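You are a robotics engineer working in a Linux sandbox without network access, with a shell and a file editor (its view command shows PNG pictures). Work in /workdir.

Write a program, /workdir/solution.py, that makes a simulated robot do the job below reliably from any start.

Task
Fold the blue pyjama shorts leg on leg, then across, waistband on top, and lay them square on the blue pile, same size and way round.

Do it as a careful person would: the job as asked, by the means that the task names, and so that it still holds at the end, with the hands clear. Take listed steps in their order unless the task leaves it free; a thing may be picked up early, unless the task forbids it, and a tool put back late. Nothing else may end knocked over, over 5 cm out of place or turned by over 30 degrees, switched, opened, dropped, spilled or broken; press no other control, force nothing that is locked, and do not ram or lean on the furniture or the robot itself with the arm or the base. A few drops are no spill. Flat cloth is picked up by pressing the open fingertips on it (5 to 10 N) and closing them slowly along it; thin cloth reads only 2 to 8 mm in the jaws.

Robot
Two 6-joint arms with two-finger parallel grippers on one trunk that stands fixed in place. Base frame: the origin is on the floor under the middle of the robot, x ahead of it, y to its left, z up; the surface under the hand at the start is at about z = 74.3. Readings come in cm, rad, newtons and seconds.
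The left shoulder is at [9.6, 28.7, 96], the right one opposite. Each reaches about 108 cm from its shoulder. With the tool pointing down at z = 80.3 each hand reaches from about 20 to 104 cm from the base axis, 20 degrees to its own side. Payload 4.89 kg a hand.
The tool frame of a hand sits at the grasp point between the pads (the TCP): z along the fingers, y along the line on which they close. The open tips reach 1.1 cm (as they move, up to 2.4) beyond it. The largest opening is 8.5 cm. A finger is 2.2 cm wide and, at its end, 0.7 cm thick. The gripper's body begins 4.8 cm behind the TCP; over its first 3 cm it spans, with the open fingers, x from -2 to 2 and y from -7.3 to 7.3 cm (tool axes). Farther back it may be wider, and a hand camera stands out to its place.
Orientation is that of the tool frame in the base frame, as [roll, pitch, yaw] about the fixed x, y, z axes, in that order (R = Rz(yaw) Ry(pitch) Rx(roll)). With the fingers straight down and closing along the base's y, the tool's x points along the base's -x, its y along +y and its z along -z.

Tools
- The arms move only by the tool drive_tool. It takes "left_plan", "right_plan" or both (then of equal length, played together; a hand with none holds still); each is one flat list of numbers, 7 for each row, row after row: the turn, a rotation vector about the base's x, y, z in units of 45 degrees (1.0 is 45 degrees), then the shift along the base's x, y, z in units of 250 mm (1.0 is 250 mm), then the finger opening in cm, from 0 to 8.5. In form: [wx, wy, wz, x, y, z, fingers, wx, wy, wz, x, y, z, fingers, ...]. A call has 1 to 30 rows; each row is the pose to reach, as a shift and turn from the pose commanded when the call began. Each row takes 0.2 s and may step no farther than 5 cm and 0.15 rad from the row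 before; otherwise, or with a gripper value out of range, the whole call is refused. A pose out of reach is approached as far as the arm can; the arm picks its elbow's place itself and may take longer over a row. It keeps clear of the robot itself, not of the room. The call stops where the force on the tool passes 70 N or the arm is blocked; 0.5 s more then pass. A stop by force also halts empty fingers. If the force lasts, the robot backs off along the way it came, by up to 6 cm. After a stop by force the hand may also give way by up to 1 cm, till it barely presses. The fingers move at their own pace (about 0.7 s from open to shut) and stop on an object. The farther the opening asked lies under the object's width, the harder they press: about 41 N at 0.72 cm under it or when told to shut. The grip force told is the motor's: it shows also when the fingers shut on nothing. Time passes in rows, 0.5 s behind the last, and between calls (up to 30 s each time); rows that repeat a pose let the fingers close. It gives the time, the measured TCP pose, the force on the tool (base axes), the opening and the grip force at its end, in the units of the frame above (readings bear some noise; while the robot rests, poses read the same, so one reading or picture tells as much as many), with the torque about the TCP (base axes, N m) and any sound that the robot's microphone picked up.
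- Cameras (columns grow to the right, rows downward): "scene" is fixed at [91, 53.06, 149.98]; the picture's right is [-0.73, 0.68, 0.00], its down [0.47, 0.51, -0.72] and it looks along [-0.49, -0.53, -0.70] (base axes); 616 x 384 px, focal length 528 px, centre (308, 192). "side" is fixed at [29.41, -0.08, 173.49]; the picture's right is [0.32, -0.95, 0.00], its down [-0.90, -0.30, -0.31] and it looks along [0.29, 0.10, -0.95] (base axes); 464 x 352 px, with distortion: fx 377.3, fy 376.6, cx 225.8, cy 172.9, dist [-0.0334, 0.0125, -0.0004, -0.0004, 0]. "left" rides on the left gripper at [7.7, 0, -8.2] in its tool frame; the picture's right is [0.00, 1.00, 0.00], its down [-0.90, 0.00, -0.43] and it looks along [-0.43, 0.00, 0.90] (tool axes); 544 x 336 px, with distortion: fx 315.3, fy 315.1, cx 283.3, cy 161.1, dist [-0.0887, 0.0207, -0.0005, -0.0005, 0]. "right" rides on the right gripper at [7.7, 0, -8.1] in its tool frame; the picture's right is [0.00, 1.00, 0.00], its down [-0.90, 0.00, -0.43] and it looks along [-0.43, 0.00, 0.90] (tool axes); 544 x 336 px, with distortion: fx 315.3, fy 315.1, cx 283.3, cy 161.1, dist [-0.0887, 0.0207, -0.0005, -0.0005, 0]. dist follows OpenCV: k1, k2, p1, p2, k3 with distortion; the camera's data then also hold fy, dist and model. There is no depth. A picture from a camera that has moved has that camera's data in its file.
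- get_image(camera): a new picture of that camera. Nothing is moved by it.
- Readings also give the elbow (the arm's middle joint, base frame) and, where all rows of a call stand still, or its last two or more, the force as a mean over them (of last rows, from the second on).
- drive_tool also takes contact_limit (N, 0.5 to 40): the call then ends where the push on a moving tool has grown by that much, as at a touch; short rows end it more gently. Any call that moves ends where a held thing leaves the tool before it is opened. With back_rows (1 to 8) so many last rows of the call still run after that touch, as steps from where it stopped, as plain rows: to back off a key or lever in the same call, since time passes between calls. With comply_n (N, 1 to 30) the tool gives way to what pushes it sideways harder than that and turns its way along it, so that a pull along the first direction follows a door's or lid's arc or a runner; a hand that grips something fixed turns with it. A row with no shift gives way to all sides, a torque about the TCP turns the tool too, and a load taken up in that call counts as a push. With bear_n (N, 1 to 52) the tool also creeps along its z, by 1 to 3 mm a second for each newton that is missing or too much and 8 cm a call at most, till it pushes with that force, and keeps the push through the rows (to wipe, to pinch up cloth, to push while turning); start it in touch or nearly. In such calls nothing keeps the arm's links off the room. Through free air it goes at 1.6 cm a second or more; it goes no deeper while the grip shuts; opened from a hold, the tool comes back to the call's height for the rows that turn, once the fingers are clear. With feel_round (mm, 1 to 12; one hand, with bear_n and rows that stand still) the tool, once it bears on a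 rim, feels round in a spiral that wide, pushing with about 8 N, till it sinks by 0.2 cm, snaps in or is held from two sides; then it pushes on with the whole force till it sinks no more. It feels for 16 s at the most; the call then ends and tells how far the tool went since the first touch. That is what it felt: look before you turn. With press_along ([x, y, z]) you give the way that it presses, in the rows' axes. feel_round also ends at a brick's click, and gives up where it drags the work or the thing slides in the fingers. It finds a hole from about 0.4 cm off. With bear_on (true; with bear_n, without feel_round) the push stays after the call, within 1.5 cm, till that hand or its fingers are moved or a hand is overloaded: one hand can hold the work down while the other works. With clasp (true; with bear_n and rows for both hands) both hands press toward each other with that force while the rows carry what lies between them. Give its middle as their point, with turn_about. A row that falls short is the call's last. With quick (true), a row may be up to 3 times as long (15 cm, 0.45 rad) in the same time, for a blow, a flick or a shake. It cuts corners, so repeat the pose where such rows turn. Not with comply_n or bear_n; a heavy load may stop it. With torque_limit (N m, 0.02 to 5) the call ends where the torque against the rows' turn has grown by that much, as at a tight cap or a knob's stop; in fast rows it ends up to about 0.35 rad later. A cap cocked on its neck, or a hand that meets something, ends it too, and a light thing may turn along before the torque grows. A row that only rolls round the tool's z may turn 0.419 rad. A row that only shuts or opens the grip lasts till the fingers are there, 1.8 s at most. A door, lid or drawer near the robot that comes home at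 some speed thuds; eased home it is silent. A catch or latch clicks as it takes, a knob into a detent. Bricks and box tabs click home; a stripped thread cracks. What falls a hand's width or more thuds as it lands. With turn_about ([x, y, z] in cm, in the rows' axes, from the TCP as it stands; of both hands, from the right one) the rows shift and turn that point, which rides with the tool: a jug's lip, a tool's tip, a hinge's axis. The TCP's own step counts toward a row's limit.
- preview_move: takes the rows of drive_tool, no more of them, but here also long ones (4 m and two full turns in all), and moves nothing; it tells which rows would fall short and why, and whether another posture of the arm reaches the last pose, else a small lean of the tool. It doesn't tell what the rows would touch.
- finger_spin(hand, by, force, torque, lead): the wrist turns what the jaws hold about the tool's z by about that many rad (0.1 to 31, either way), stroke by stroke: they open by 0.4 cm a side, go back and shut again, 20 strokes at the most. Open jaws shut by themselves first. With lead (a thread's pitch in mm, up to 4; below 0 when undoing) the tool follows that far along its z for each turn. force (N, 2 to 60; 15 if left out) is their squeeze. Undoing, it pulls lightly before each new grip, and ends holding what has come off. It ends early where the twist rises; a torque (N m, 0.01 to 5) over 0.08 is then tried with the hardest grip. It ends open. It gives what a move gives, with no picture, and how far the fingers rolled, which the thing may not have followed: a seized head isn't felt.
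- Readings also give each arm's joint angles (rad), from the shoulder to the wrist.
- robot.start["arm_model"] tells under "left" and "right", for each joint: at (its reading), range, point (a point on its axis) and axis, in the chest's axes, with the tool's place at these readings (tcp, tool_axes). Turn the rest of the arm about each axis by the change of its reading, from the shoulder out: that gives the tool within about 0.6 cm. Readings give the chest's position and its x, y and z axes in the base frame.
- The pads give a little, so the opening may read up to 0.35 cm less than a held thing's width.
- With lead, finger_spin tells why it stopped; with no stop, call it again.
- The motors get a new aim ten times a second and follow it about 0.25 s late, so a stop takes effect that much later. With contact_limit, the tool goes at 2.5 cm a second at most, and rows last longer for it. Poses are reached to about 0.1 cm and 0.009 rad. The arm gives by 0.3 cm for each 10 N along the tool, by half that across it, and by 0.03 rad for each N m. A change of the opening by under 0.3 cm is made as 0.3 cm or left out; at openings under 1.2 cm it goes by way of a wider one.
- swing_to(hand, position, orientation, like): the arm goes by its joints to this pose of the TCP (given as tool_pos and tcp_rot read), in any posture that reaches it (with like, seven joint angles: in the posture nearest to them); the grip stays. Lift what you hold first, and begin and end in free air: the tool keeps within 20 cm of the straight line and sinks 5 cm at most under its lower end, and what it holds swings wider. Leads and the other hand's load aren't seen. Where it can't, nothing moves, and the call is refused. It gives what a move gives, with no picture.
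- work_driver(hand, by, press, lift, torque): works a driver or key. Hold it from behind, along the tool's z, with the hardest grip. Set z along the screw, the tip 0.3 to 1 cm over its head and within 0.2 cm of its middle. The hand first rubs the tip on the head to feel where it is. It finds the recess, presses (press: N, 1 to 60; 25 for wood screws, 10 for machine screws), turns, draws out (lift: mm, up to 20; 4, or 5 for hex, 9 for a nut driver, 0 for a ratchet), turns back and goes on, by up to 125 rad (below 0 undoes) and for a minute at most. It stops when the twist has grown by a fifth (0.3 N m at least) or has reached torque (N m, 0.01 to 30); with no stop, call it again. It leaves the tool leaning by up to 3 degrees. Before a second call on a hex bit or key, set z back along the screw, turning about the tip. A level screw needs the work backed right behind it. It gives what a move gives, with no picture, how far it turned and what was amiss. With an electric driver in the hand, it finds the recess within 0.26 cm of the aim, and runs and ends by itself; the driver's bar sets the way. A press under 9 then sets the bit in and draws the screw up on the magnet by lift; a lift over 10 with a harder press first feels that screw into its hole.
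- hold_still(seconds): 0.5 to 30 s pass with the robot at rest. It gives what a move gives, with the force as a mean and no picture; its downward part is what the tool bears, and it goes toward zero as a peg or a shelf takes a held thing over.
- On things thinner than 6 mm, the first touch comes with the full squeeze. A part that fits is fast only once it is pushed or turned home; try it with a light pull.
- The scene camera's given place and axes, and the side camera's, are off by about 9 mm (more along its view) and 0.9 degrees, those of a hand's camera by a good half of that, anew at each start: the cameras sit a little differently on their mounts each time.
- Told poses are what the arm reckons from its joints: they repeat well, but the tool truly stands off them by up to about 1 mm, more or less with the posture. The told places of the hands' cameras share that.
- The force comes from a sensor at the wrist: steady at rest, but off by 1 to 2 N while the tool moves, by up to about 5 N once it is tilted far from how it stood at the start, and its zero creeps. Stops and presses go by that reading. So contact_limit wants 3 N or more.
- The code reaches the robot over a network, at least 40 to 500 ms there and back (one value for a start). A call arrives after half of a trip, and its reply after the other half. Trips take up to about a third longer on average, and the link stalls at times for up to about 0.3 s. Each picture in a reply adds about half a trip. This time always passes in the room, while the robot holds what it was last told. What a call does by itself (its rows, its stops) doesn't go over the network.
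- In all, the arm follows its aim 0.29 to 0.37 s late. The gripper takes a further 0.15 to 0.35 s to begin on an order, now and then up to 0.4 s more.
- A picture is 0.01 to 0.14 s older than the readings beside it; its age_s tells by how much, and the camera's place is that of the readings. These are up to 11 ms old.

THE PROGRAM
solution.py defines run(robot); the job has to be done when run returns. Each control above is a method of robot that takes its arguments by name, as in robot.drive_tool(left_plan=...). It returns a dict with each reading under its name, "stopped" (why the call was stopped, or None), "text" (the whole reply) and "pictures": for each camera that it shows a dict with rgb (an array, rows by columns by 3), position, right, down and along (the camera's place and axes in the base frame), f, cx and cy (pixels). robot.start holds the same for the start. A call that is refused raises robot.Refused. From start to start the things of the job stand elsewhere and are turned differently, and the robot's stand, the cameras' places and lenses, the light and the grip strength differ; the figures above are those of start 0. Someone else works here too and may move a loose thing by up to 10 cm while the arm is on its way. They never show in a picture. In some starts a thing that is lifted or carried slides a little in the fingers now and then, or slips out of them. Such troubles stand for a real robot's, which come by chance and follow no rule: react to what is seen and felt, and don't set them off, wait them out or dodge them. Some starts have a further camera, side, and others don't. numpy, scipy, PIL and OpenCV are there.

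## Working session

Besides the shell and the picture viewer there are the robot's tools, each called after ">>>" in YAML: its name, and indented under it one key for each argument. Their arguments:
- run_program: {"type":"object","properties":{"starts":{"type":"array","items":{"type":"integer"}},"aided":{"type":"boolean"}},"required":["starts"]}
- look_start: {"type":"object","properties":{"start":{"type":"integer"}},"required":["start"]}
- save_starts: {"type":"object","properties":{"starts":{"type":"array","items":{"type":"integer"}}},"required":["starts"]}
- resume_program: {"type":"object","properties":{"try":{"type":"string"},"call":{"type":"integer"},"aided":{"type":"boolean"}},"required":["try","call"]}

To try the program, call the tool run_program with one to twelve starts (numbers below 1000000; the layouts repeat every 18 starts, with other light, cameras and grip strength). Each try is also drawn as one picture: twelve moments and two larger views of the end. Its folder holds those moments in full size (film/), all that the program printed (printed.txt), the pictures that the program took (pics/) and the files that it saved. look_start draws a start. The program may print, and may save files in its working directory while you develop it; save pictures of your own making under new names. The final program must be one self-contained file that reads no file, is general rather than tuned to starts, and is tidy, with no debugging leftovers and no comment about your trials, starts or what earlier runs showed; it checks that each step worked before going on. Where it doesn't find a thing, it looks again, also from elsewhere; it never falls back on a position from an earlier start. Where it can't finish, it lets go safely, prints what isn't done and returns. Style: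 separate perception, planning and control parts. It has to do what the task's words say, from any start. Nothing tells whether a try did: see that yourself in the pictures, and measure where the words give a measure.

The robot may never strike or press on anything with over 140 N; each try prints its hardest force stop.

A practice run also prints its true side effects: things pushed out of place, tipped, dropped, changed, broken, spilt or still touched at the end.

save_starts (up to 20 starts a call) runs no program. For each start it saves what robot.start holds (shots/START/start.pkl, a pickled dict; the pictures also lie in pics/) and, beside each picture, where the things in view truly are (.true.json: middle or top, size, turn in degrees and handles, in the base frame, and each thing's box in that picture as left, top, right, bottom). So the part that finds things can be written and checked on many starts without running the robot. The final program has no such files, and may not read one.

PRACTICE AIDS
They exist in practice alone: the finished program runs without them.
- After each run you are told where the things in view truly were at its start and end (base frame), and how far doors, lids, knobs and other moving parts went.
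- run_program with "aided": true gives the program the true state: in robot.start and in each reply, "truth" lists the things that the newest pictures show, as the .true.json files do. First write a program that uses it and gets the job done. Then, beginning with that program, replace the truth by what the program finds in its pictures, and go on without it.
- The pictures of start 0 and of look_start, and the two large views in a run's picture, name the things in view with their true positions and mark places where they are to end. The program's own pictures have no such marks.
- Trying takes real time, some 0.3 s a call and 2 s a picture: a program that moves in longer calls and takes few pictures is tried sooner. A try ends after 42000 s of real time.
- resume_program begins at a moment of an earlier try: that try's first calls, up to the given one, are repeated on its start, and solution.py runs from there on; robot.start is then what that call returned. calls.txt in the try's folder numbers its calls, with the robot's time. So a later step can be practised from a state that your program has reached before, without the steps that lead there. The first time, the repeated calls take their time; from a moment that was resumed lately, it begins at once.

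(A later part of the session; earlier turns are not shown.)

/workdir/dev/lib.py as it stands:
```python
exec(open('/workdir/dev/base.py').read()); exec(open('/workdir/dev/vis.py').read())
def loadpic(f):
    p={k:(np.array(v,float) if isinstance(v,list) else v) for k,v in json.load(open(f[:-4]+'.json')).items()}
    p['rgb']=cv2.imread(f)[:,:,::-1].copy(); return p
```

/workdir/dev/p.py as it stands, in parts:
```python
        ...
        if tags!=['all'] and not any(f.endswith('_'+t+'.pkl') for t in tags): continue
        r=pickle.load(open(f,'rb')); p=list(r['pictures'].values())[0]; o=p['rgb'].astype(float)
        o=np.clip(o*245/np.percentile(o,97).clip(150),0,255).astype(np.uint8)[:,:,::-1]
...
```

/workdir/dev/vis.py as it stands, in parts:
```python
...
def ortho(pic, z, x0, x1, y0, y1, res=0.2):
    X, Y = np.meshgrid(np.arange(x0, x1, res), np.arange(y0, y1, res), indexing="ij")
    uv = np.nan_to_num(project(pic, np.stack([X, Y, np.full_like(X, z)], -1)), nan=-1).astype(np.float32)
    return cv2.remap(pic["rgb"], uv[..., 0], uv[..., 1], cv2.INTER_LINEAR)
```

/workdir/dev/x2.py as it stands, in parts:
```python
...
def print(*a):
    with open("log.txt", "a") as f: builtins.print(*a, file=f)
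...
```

View /workdir/dev/m1.jpg

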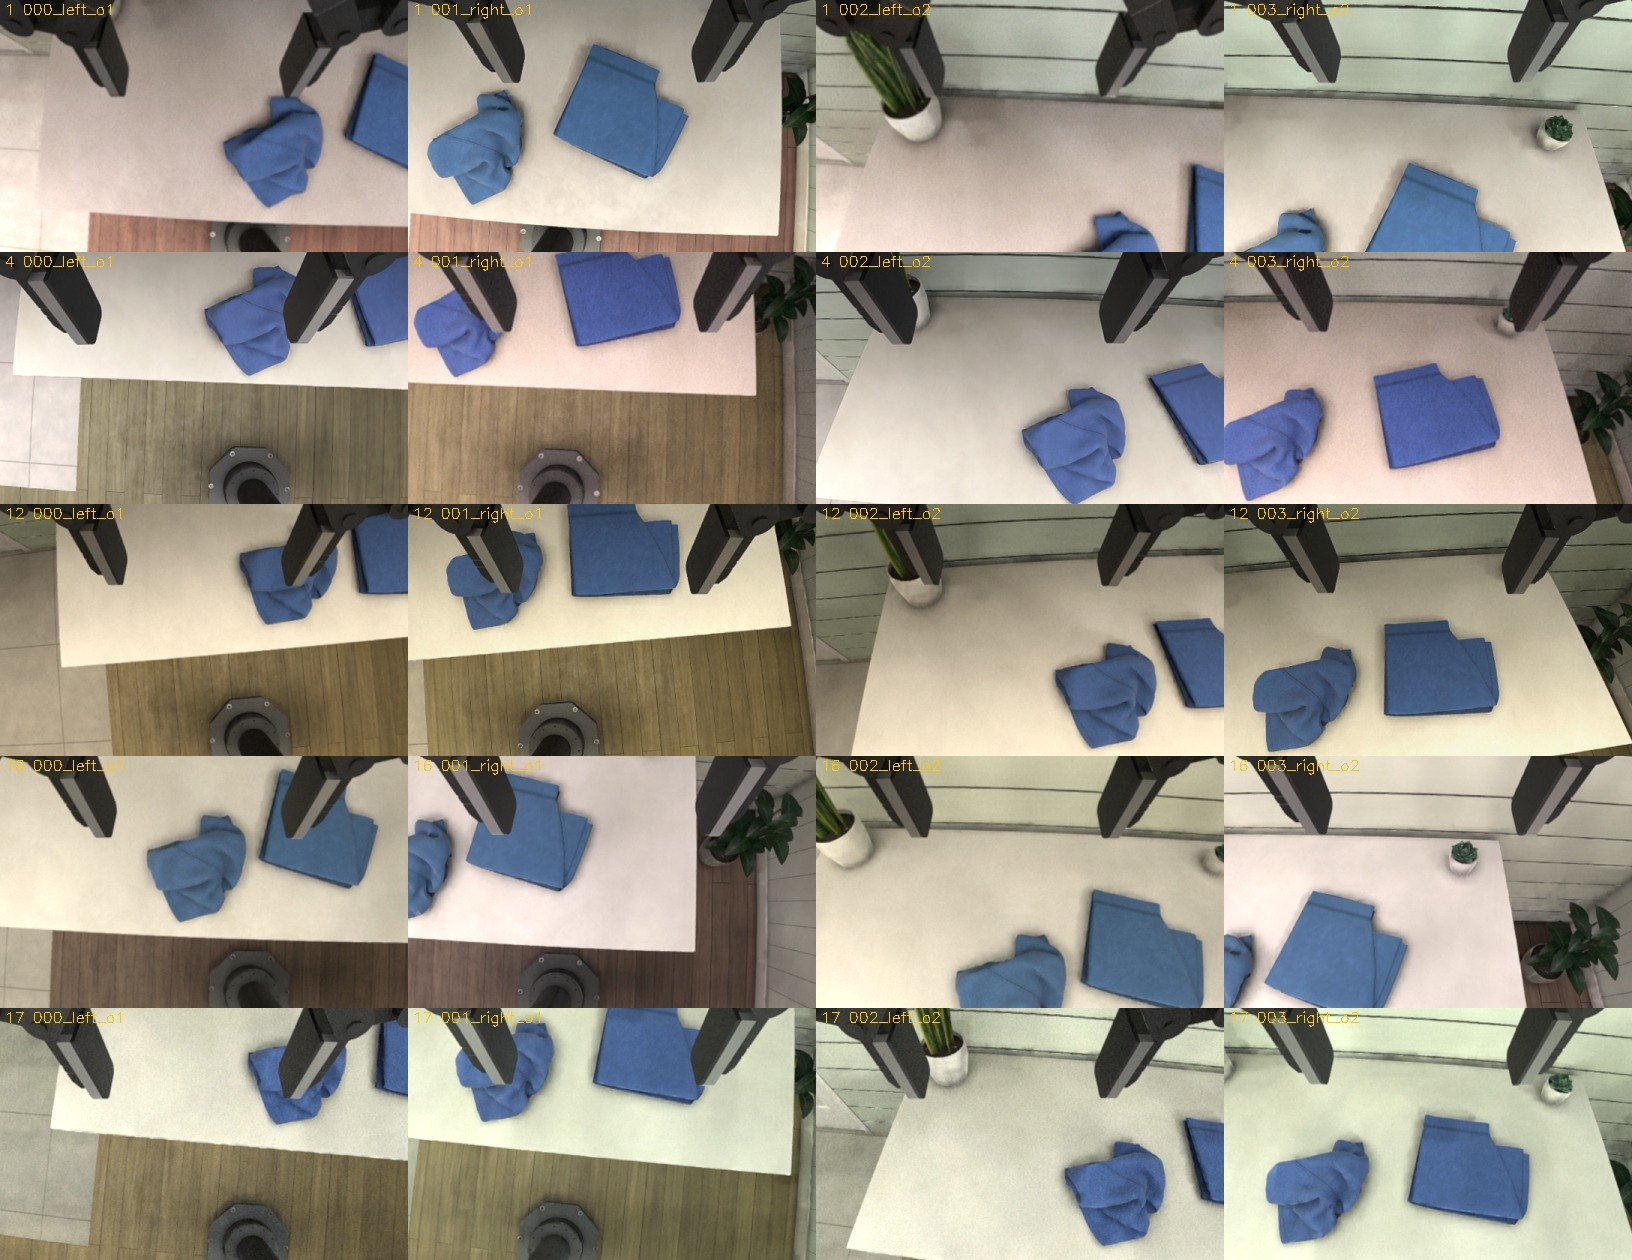

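View /workdir/dev/m.jpg

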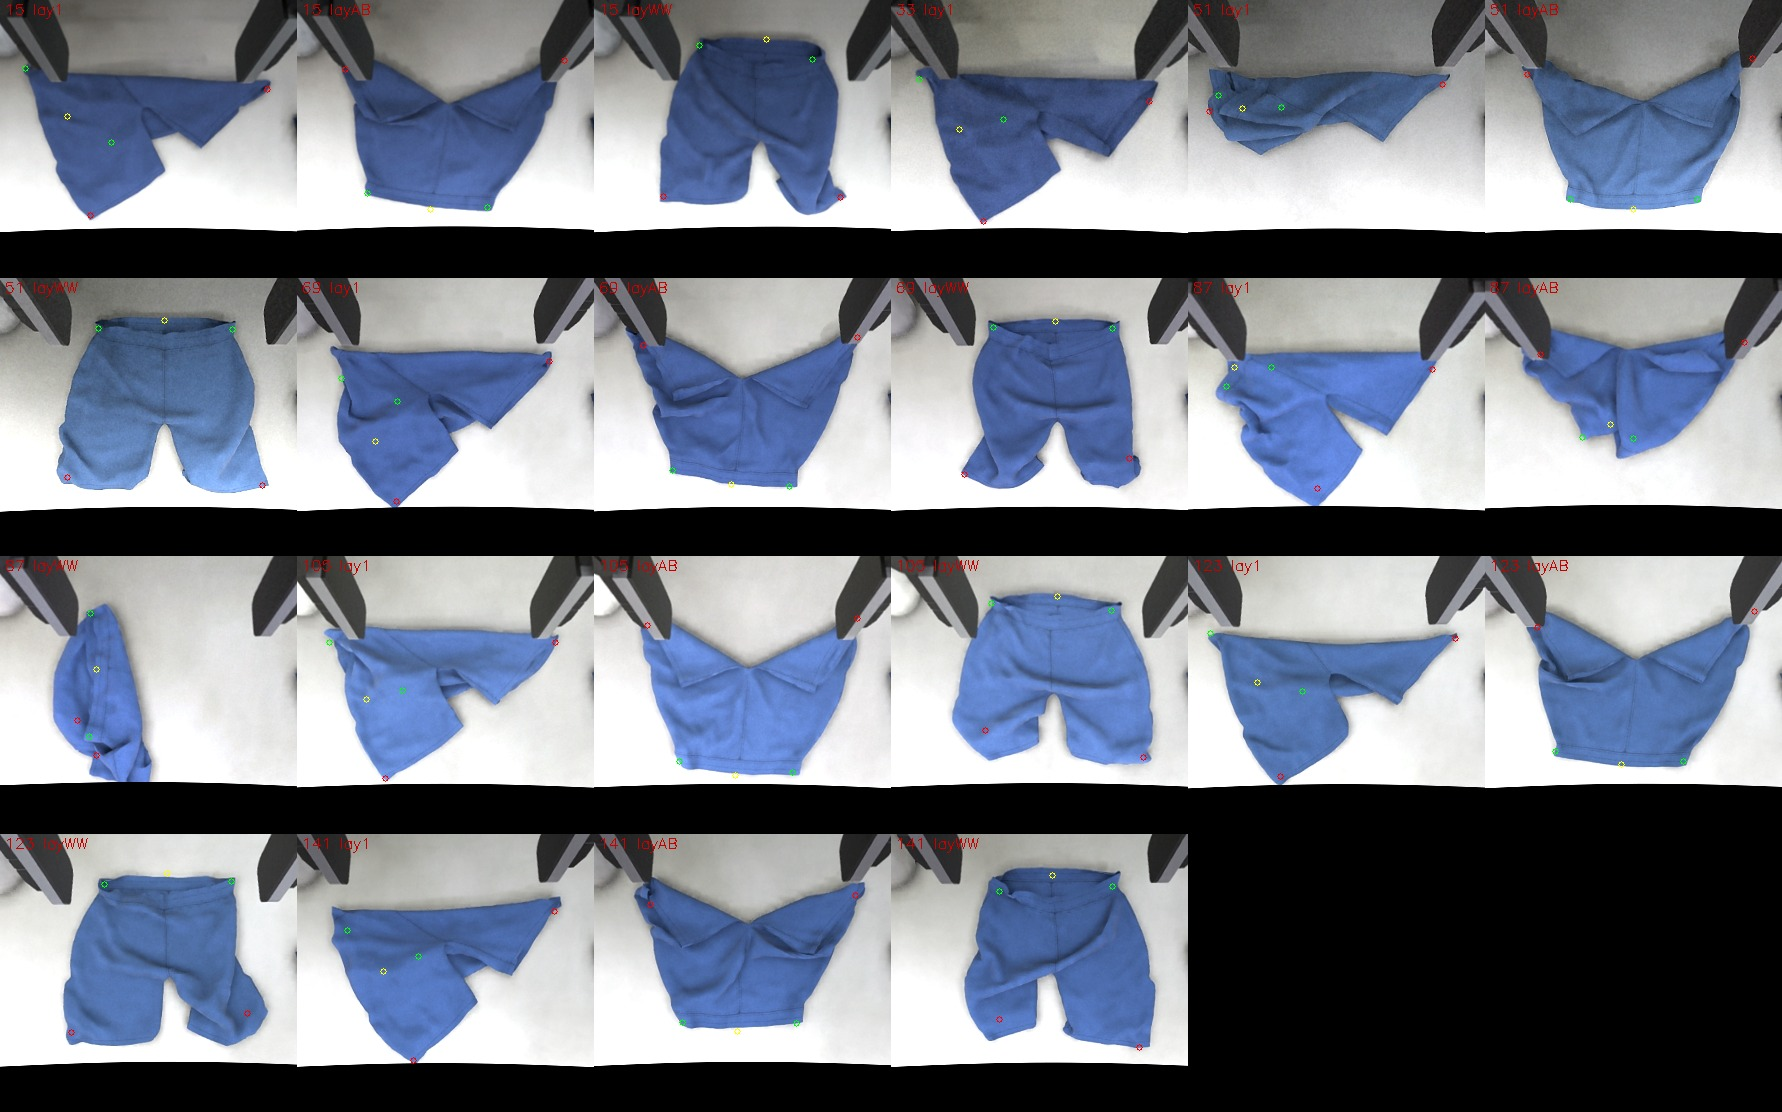

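View /workdir/start0/pics/000_scene.png

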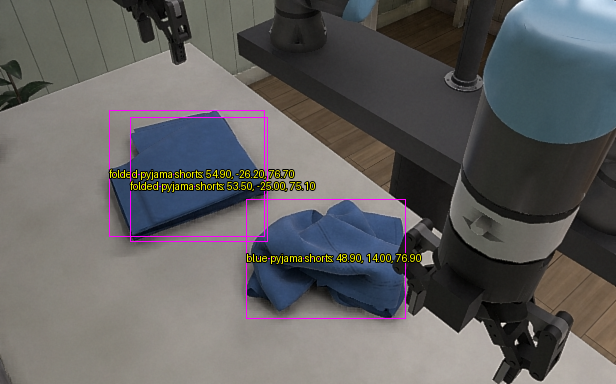

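```bash
cd /workdir && python dev/o.py 006 layWW,fold1 6 30 105 -20 60 0.27 && cat dev/truths.py && python dev/truths.py | head -60
```

```text
import json,glob
for i in range(20):
    th={}
    for f in glob.glob(f'shots/{i}/pics/*.true.json'):
        for t in json.load(open(f))['things']:
            t.pop('box',None); th[(t['name'],tuple(t['centre']))]=t
    print(i)
    for k,t in sorted(th.items()):
        if 'lies_open' in t: print('  ',t['name'],t['centre'],'open',t['lies_open'],'top',t['top_z'])
        else: print('  ',t['name'],t['centre'],t.get('size'),t.get('yaw'),t.get('foot_top_z'))
0
   blue pyjama shorts [48.9, 14.0, 76.9] open 0.21 top 82.3
   folded pyjama shorts [53.5, -25.0, 75.1] [31.7, 27.8, 1.6] -107.0 [74.0, 76.1]
   folded pyjama shorts [54.9, -26.2, 76.7] [31.7, 27.8, 1.6] -105.0 [75.9, 77.5]
   snake plant [91.6, 62.7, 99.3] [16.8, 16.8, 50.0] -82.0 [74.3, 124.3]
1
   blue pyjama shorts [50.6, 8.8, 77.1] open 0.21 top 82.4
   folded pyjama shorts [58.8, -29.5, 75.2] [31.7, 27.8, 1.6] -115.0 [74.2, 76.3]
   folded pyjama shorts [59.5, -31.2, 76.9] [31.7, 27.8, 1.6] -112.0 [76.1, 77.7]
2
   blue pyjama shorts [44.9, -0.8, 75.9] open 0.21 top 81.3
   folded pyjama shorts [57.0, -39.7, 74.1] [31.7, 27.8, 1.6] -80.0 [73.0, 75.2]
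   folded pyjama shorts [58.6, -39.9, 75.7] [31.7, 27.8, 1.6] -78.0 [74.9, 76.6]
3
   blue pyjama shorts [63.8, 2.7, 76.5] open 0.21 top 81.9
   folded pyjama shorts [65.3, -39.2, 74.6] [31.7, 27.8, 1.6] -91.0 [73.6, 75.7]
   folded pyjama shorts [67.3, -39.3, 76.3] [31.7, 27.8, 1.6] -88.0 [75.5, 77.1]
4
   blue pyjama shorts [72.8, 13.1, 76.6] open 0.21 top 82.0
   folded pyjama shorts [81.9, -30.1, 76.4] [31.7, 27.8, 1.6] -74.0 [75.6, 77.2]
5
   blue pyjama shorts [60.3, 9.8, 76.0] open 0.21 top 81.4
   folded pyjama shorts [65.3, -33.0, 74.1] [31.7, 27.8, 1.6] -82.0 [73.1, 75.2]
   folded pyjama shorts [67.3, -33.5, 75.8] [31.7, 27.8, 1.6] -79.0 [75.0, 76.6]
6
   blue pyjama shorts [67.6, -5.0, 75.7] open 0.21 top 81.0
   folded pyjama shorts [72.6, -47.0, 73.8] [31.7, 27.8, 1.6] -80.0 [72.7, 74.9]
   folded pyjama shorts [74.6, -47.4, 75.5] [31.7, 27.8, 1.6] -77.0 [74.7, 76.3]
7
   blue pyjama shorts [48.3, 8.0, 77.1] open 0.21 top 82.5
   folded pyjama shorts [43.2, -29.2, 75.2] [31.7, 27.8, 1.6] -101.0 [74.2, 76.3]
   folded pyjama shorts [45.2, -29.6, 76.9] [31.7, 27.8, 1.6] -98.0 [76.1, 77.7]
8
   blue pyjama shorts [60.2, 6.2, 76.7] open 0.21 top 82.1
   folded pyjama shorts [74.4, -36.0, 74.9] [31.7, 27.8, 1.6] -80.0 [73.8, 75.9]
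   folded pyjama shorts [76.3, -35.8, 76.5] [31.7, 27.8, 1.6] -78.0 [75.7, 77.3]
9
   blue pyjama shorts [56.2, 5.1, 75.7] open 0.21 top 81.1
   folded pyjama shorts [69.3, -30.8, 73.8] [31.7, 27.8, 1.6] -81.0 [72.8, 74.9]
   folded pyjama shorts [71.1, -30.6, 75.5] [31.7, 27.8, 1.6] -79.0 [74.7, 76.3]
10
   blue pyjama shorts [48.5, 7.2, 76.1] open 0.21 top 81.5
   folded pyjama shorts [57.5, -30.9, 74.2] [31.7, 27.8, 1.6] -105.0 [73.2, 75.3]
   folded pyjama shorts [58.7, -32.2, 75.9] [31.7, 27.8, 1.6] -102.0 [75.1, 76.7]
11
   blue pyjama shorts [63.8, 4.4, 76.3] open 0.21 top 81.6
   folded pyjama shorts [71.6, -30.2, 74.4] [31.7, 27.8, 1.6] -91.0 [73.3, 75.5]
   folded pyjama shorts [73.5, -29.9, 76.1] [31.7, 27.8, 1.6] -89.0 [75.3, 76.9]
12
   blue pyjama shorts [72.2, 4.9, 76.2] open 0.21 top 81.6
   folded pyjama shorts [79.2, -31.8, 74.4] [31.7, 27.8, 1.6] -87.0 [73.3, 75.4]
   folded pyjama shorts [81.1, -31.4, 76.0] [31.7, 27.8, 1.6] -84.0 [75.2, 76.8]
13
   blue pyjama shorts [43.0, 5.4, 75.8] open 0.21 top 81.1
   folded pyjama shorts [47.2, -33.7, 73.9] [31.7, 27.8, 1.6] -86.0 [72.9, 75.0]
   folded pyjama shorts [49.0, -33.8, 75.6] [31.7, 27.8, 1.6] -83.0 [74.8, 76.4]
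14
   blue pyjama shorts [53.2, 1.9, 76.6] open 0.21 top 82.0
   folded pyjama shorts [61.0, -37.2, 74.8] [31.7, 27.8, 1.6] -63.0 [73.7, 75.8]
   folded pyjama shorts [63.7, -37.6, 76.4] [31.7, 27.8, 1.6] -60.0 [75.6, 77.2]
```

View /workdir/dev/m.jpg

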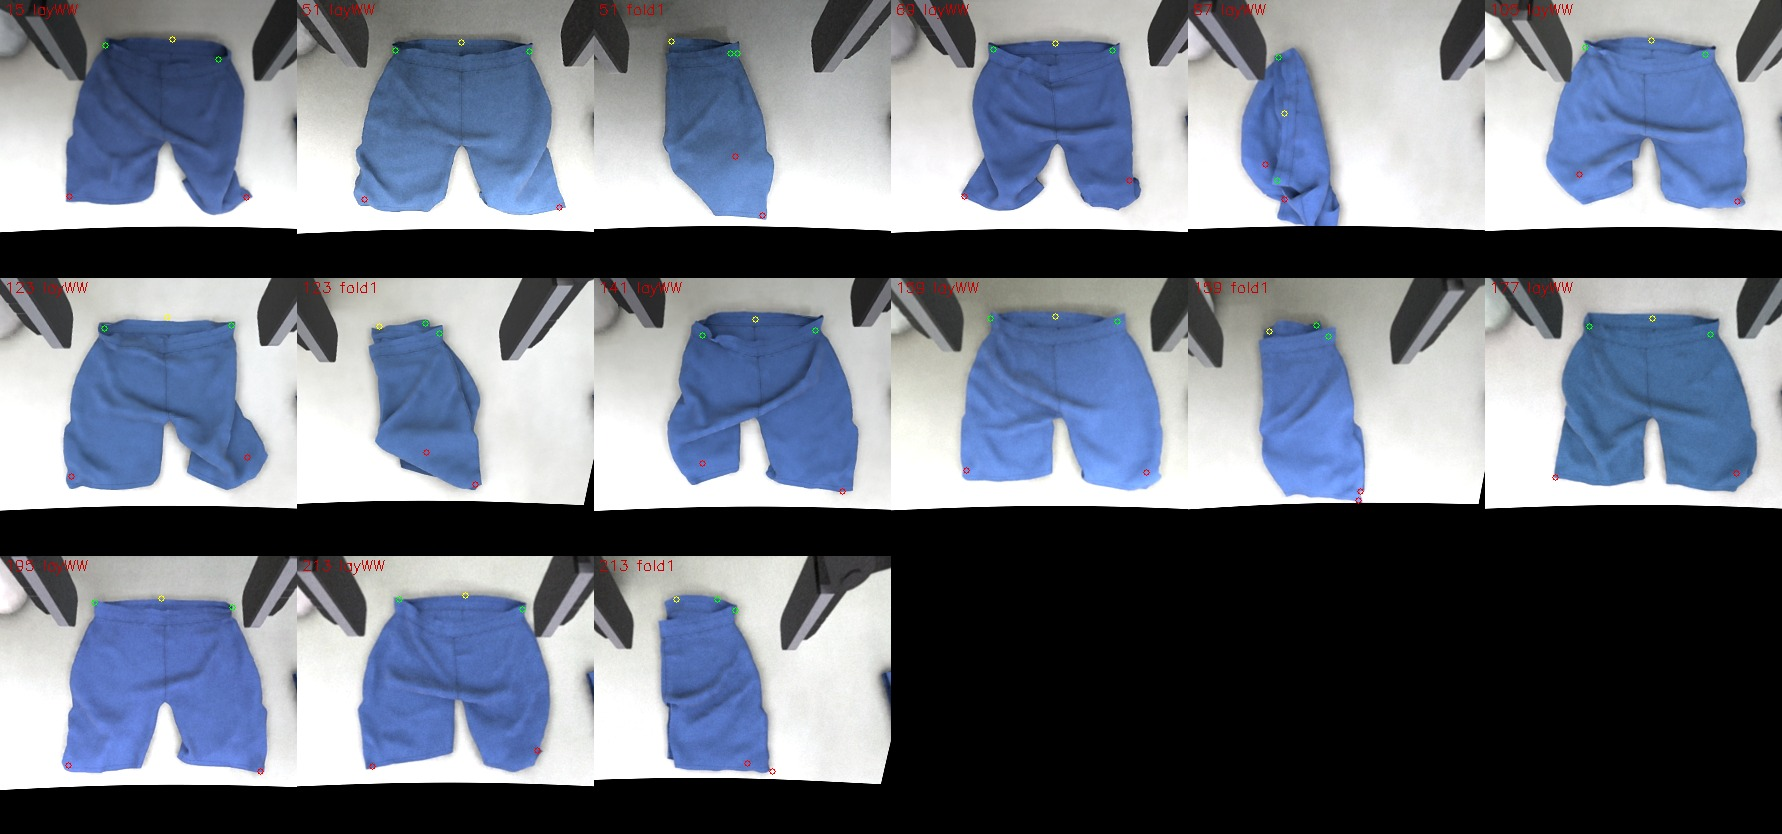

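```bash
cd /workdir && python dev/truths.py | tail -22 && cat > dev/t3.py <<'E'
import sys,glob; sys.path.insert(0,'/workdir/dev')
from lib import *
ims=[]
for s in (1,4,6,7,12,13,16,17):
    acc=[]
    for f in sorted(glob.glob(f'runs/007_start{s}/r*.pkl')):
        p=list(pickle.load(open(f,'rb'))['pictures'].values())[0]
        if s in(1,4,17): print(s,f[-12:],p['f'],p['cx'],p['cy'],p['dist'],p['rgb'].shape,list(p.keys()) if f.endswith('000_left_o1.pkl') and s==1 else '')
        o=ortho(p,73.8,10,140,-90,110,0.45).astype(float); o[o.sum(2)==0]=np.nan; acc.append(o)
    o=np.nan_to_num(np.nanmax(acc,0)).astype(np.uint8)[:,:,::-1].copy()
    for y,c in((42,(0,0,255)),(-42,(0,160,0))):
        for r in (92.6,103): cv2.circle(o,(int((y+90)/.45),int((6-10)/.45)),int(r/.45),c,1)
    for x in range(20,140,20): cv2.line(o,(0,int((x-10)/.45)),(8,int((x-10)/.45)),(0,255,255))
    for y in range(-80,110,20): cv2.line(o,(int((y+90)/.45),0),(int((y+90)/.45),8+8*(y==0)),(0,255,255))
    o=np.ascontiguousarray(o[::-1,::-1]); cv2.putText(o,str(s),(4,14),0,0.5,(0,255,255),1); ims.append(o)
cv2.imwrite('dev/m.jpg',np.vstack([np.hstack(ims[i:i+4]) for i in (0,4)]))
E
python dev/t3.py 2>/dev/null; python - <<'E'
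import pickle,json
s=pickle.load(open('/workdir/shots/0/start.pkl','rb'))
print([k for k in s]); print(json.dumps(s['arm_model']['left'],default=lambda o:o.tolist()))
E
```

```text
   folded pyjama shorts [63.7, -37.6, 76.4] [31.7, 27.8, 1.6] -60.0 [75.6, 77.2]
15
   blue pyjama shorts [56.0, 6.6, 76.9] open 0.21 top 82.3
   folded pyjama shorts [62.6, -37.9, 75.1] [31.7, 27.8, 1.6] -76.0 [74.0, 76.1]
   folded pyjama shorts [64.6, -38.2, 76.7] [31.7, 27.8, 1.6] -74.0 [75.9, 77.5]
16
   blue pyjama shorts [60.5, 29.6, 76.2] open 0.21 top 81.5
   folded pyjama shorts [69.5, -4.8, 74.3] [31.7, 27.8, 1.6] -106.0 [73.3, 75.4]
   folded pyjama shorts [70.8, -6.0, 76.0] [31.7, 27.8, 1.6] -104.0 [75.2, 76.8]
17
   blue pyjama shorts [74.1, 1.3, 76.8] open 0.21 top 82.1
   folded pyjama shorts [78.2, -39.8, 74.9] [31.7, 27.8, 1.6] -101.0 [73.8, 76.0]
   folded pyjama shorts [80.2, -40.3, 76.6] [31.7, 27.8, 1.6] -98.0 [75.8, 77.4]
18
   blue pyjama shorts [48.9, 14.0, 76.9] open 0.21 top 82.3
   folded pyjama shorts [53.5, -25.0, 75.1] [31.7, 27.8, 1.6] -107.0 [74.0, 76.1]
   folded pyjama shorts [54.9, -26.2, 76.7] [31.7, 27.8, 1.6] -105.0 [75.9, 77.5]
   snake plant [91.6, 62.7, 99.3] [16.8, 16.8, 50.0] -82.0 [74.3, 124.3]
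19
   blue pyjama shorts [50.6, 8.8, 77.1] open 0.21 top 82.4
   folded pyjama shorts [58.8, -29.5, 75.2] [31.7, 27.8, 1.6] -115.0 [74.2, 76.3]
   folded pyjama shorts [59.5, -31.2, 76.9] [31.7, 27.8, 1.6] -112.0 [76.1, 77.7]
1 _left_o1.pkl 315.3 283.3 161.1 [-0.0887  0.0207 -0.0005 -0.0005  0.    ] (336, 544, 3) ['position', 'right', 'down', 'along', 'f', 'cx', 'cy', 'fy', 'dist', 'model', 'age_s', 'rgb']
1 right_o1.pkl 315.3 283.3 161.1 [-0.0887  0.0207 -0.0005 -0.0005  0.    ] (336, 544, 3) 
1 _left_o2.pkl 315.3 283.3 161.1 [-0.0887  0.0207 -0.0005 -0.0005  0.    ] (336, 544, 3) 
1 right_o2.pkl 315.3 283.3 161.1 [-0.0887  0.0207 -0.0005 -0.0005  0.    ] (336, 544, 3) 
4 _left_o1.pkl 315.3 283.3 161.1 [-0.0887  0.0207 -0.0005 -0.0005  0.    ] (336, 544, 3) 
4 right_o1.pkl 315.3 283.3 161.1 [-0.0887  0.0207 -0.0005 -0.0005  0.    ] (336, 544, 3) 
4 _left_o2.pkl 315.3 283.3 161.1 [-0.0887  0.0207 -0.0005 -0.0005  0.    ] (336, 544, 3) 
4 right_o2.pkl 315.3 283.3 161.1 [-0.0887  0.0207 -0.0005 -0.0005  0.    ] (336, 544, 3) 
17 _left_o1.pkl 315.3 283.3 161.1 [-0.0887  0.0207 -0.0005 -0.0005  0.    ] (336, 544, 3) 
17 right_o1.pkl 315.3 283.3 161.1 [-0.0887  0.0207 -0.0005 -0.0005  0.    ] (336, 544, 3) 
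17 _left_o2.pkl 315.3 283.3 161.1 [-0.0887  0.0207 -0.0005 -0.0005  0.    ] (336, 544, 3) 
17 right_o2.pkl 315.3 283.3 161.1 [-0.0887  0.0207 -0.0005 -0.0005  0.    ] (336, 544, 3) 
['stopped', 'text', 't', 'left_tool_pos', 'left_tcp_rot', 'left_contact_force', 'left_wrist_torque', 'left_opening', 'left_gripper_force', 'left_joint angles', 'left_elbow', 'right_tool_pos', 'right_tcp_rot', 'right_contact_force', 'right_wrist_torque', 'right_opening', 'right_gripper_force', 'right_joint angles', 'right_elbow', 'chest position', 'chest axes', 'pictures', 'arm_model']
{"at": [-0.26738, 0.20787, 0.0, 1.51879, 1.72753, 1.5701, -0.26738], "range": [[-2.96706, 2.96706], [-1.65806, 1.95477], [0.0, 0.0], [0.03491, 2.86234], [-1.15192, 4.76475], [-2.96706, 2.96706], [-3.05433, 3.05433]], "point": [[6.0, 42.0, 0.0], [9.65, 28.69, 0.0], [9.65, 28.69, 0.0], [14.65, 43.64, 41.59], [51.99, 53.87, 35.5], [55.35, 41.62, 35.5], [65.0, 44.26, 25.51]], "axis": [[0.0, 0.0, -1.0], [-0.2642, 0.9645, 0.0], [0.0, 0.0, 0.0], [-0.2642, 0.9645, 0.0], [0.2642, -0.9645, 0.0], [0.9645, 0.2642, 0.0009], [-0.001, 0.0004, 1.0]], "slides": [false, false, false, false, false, false, false], "tcp": [65.02, 44.26, 11.3], "tool_axes": [[-1.0, 0.0, -0.001], [0.0, 1.0, -0.0004], [0.001, -0.0004, -1.0]]}
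```

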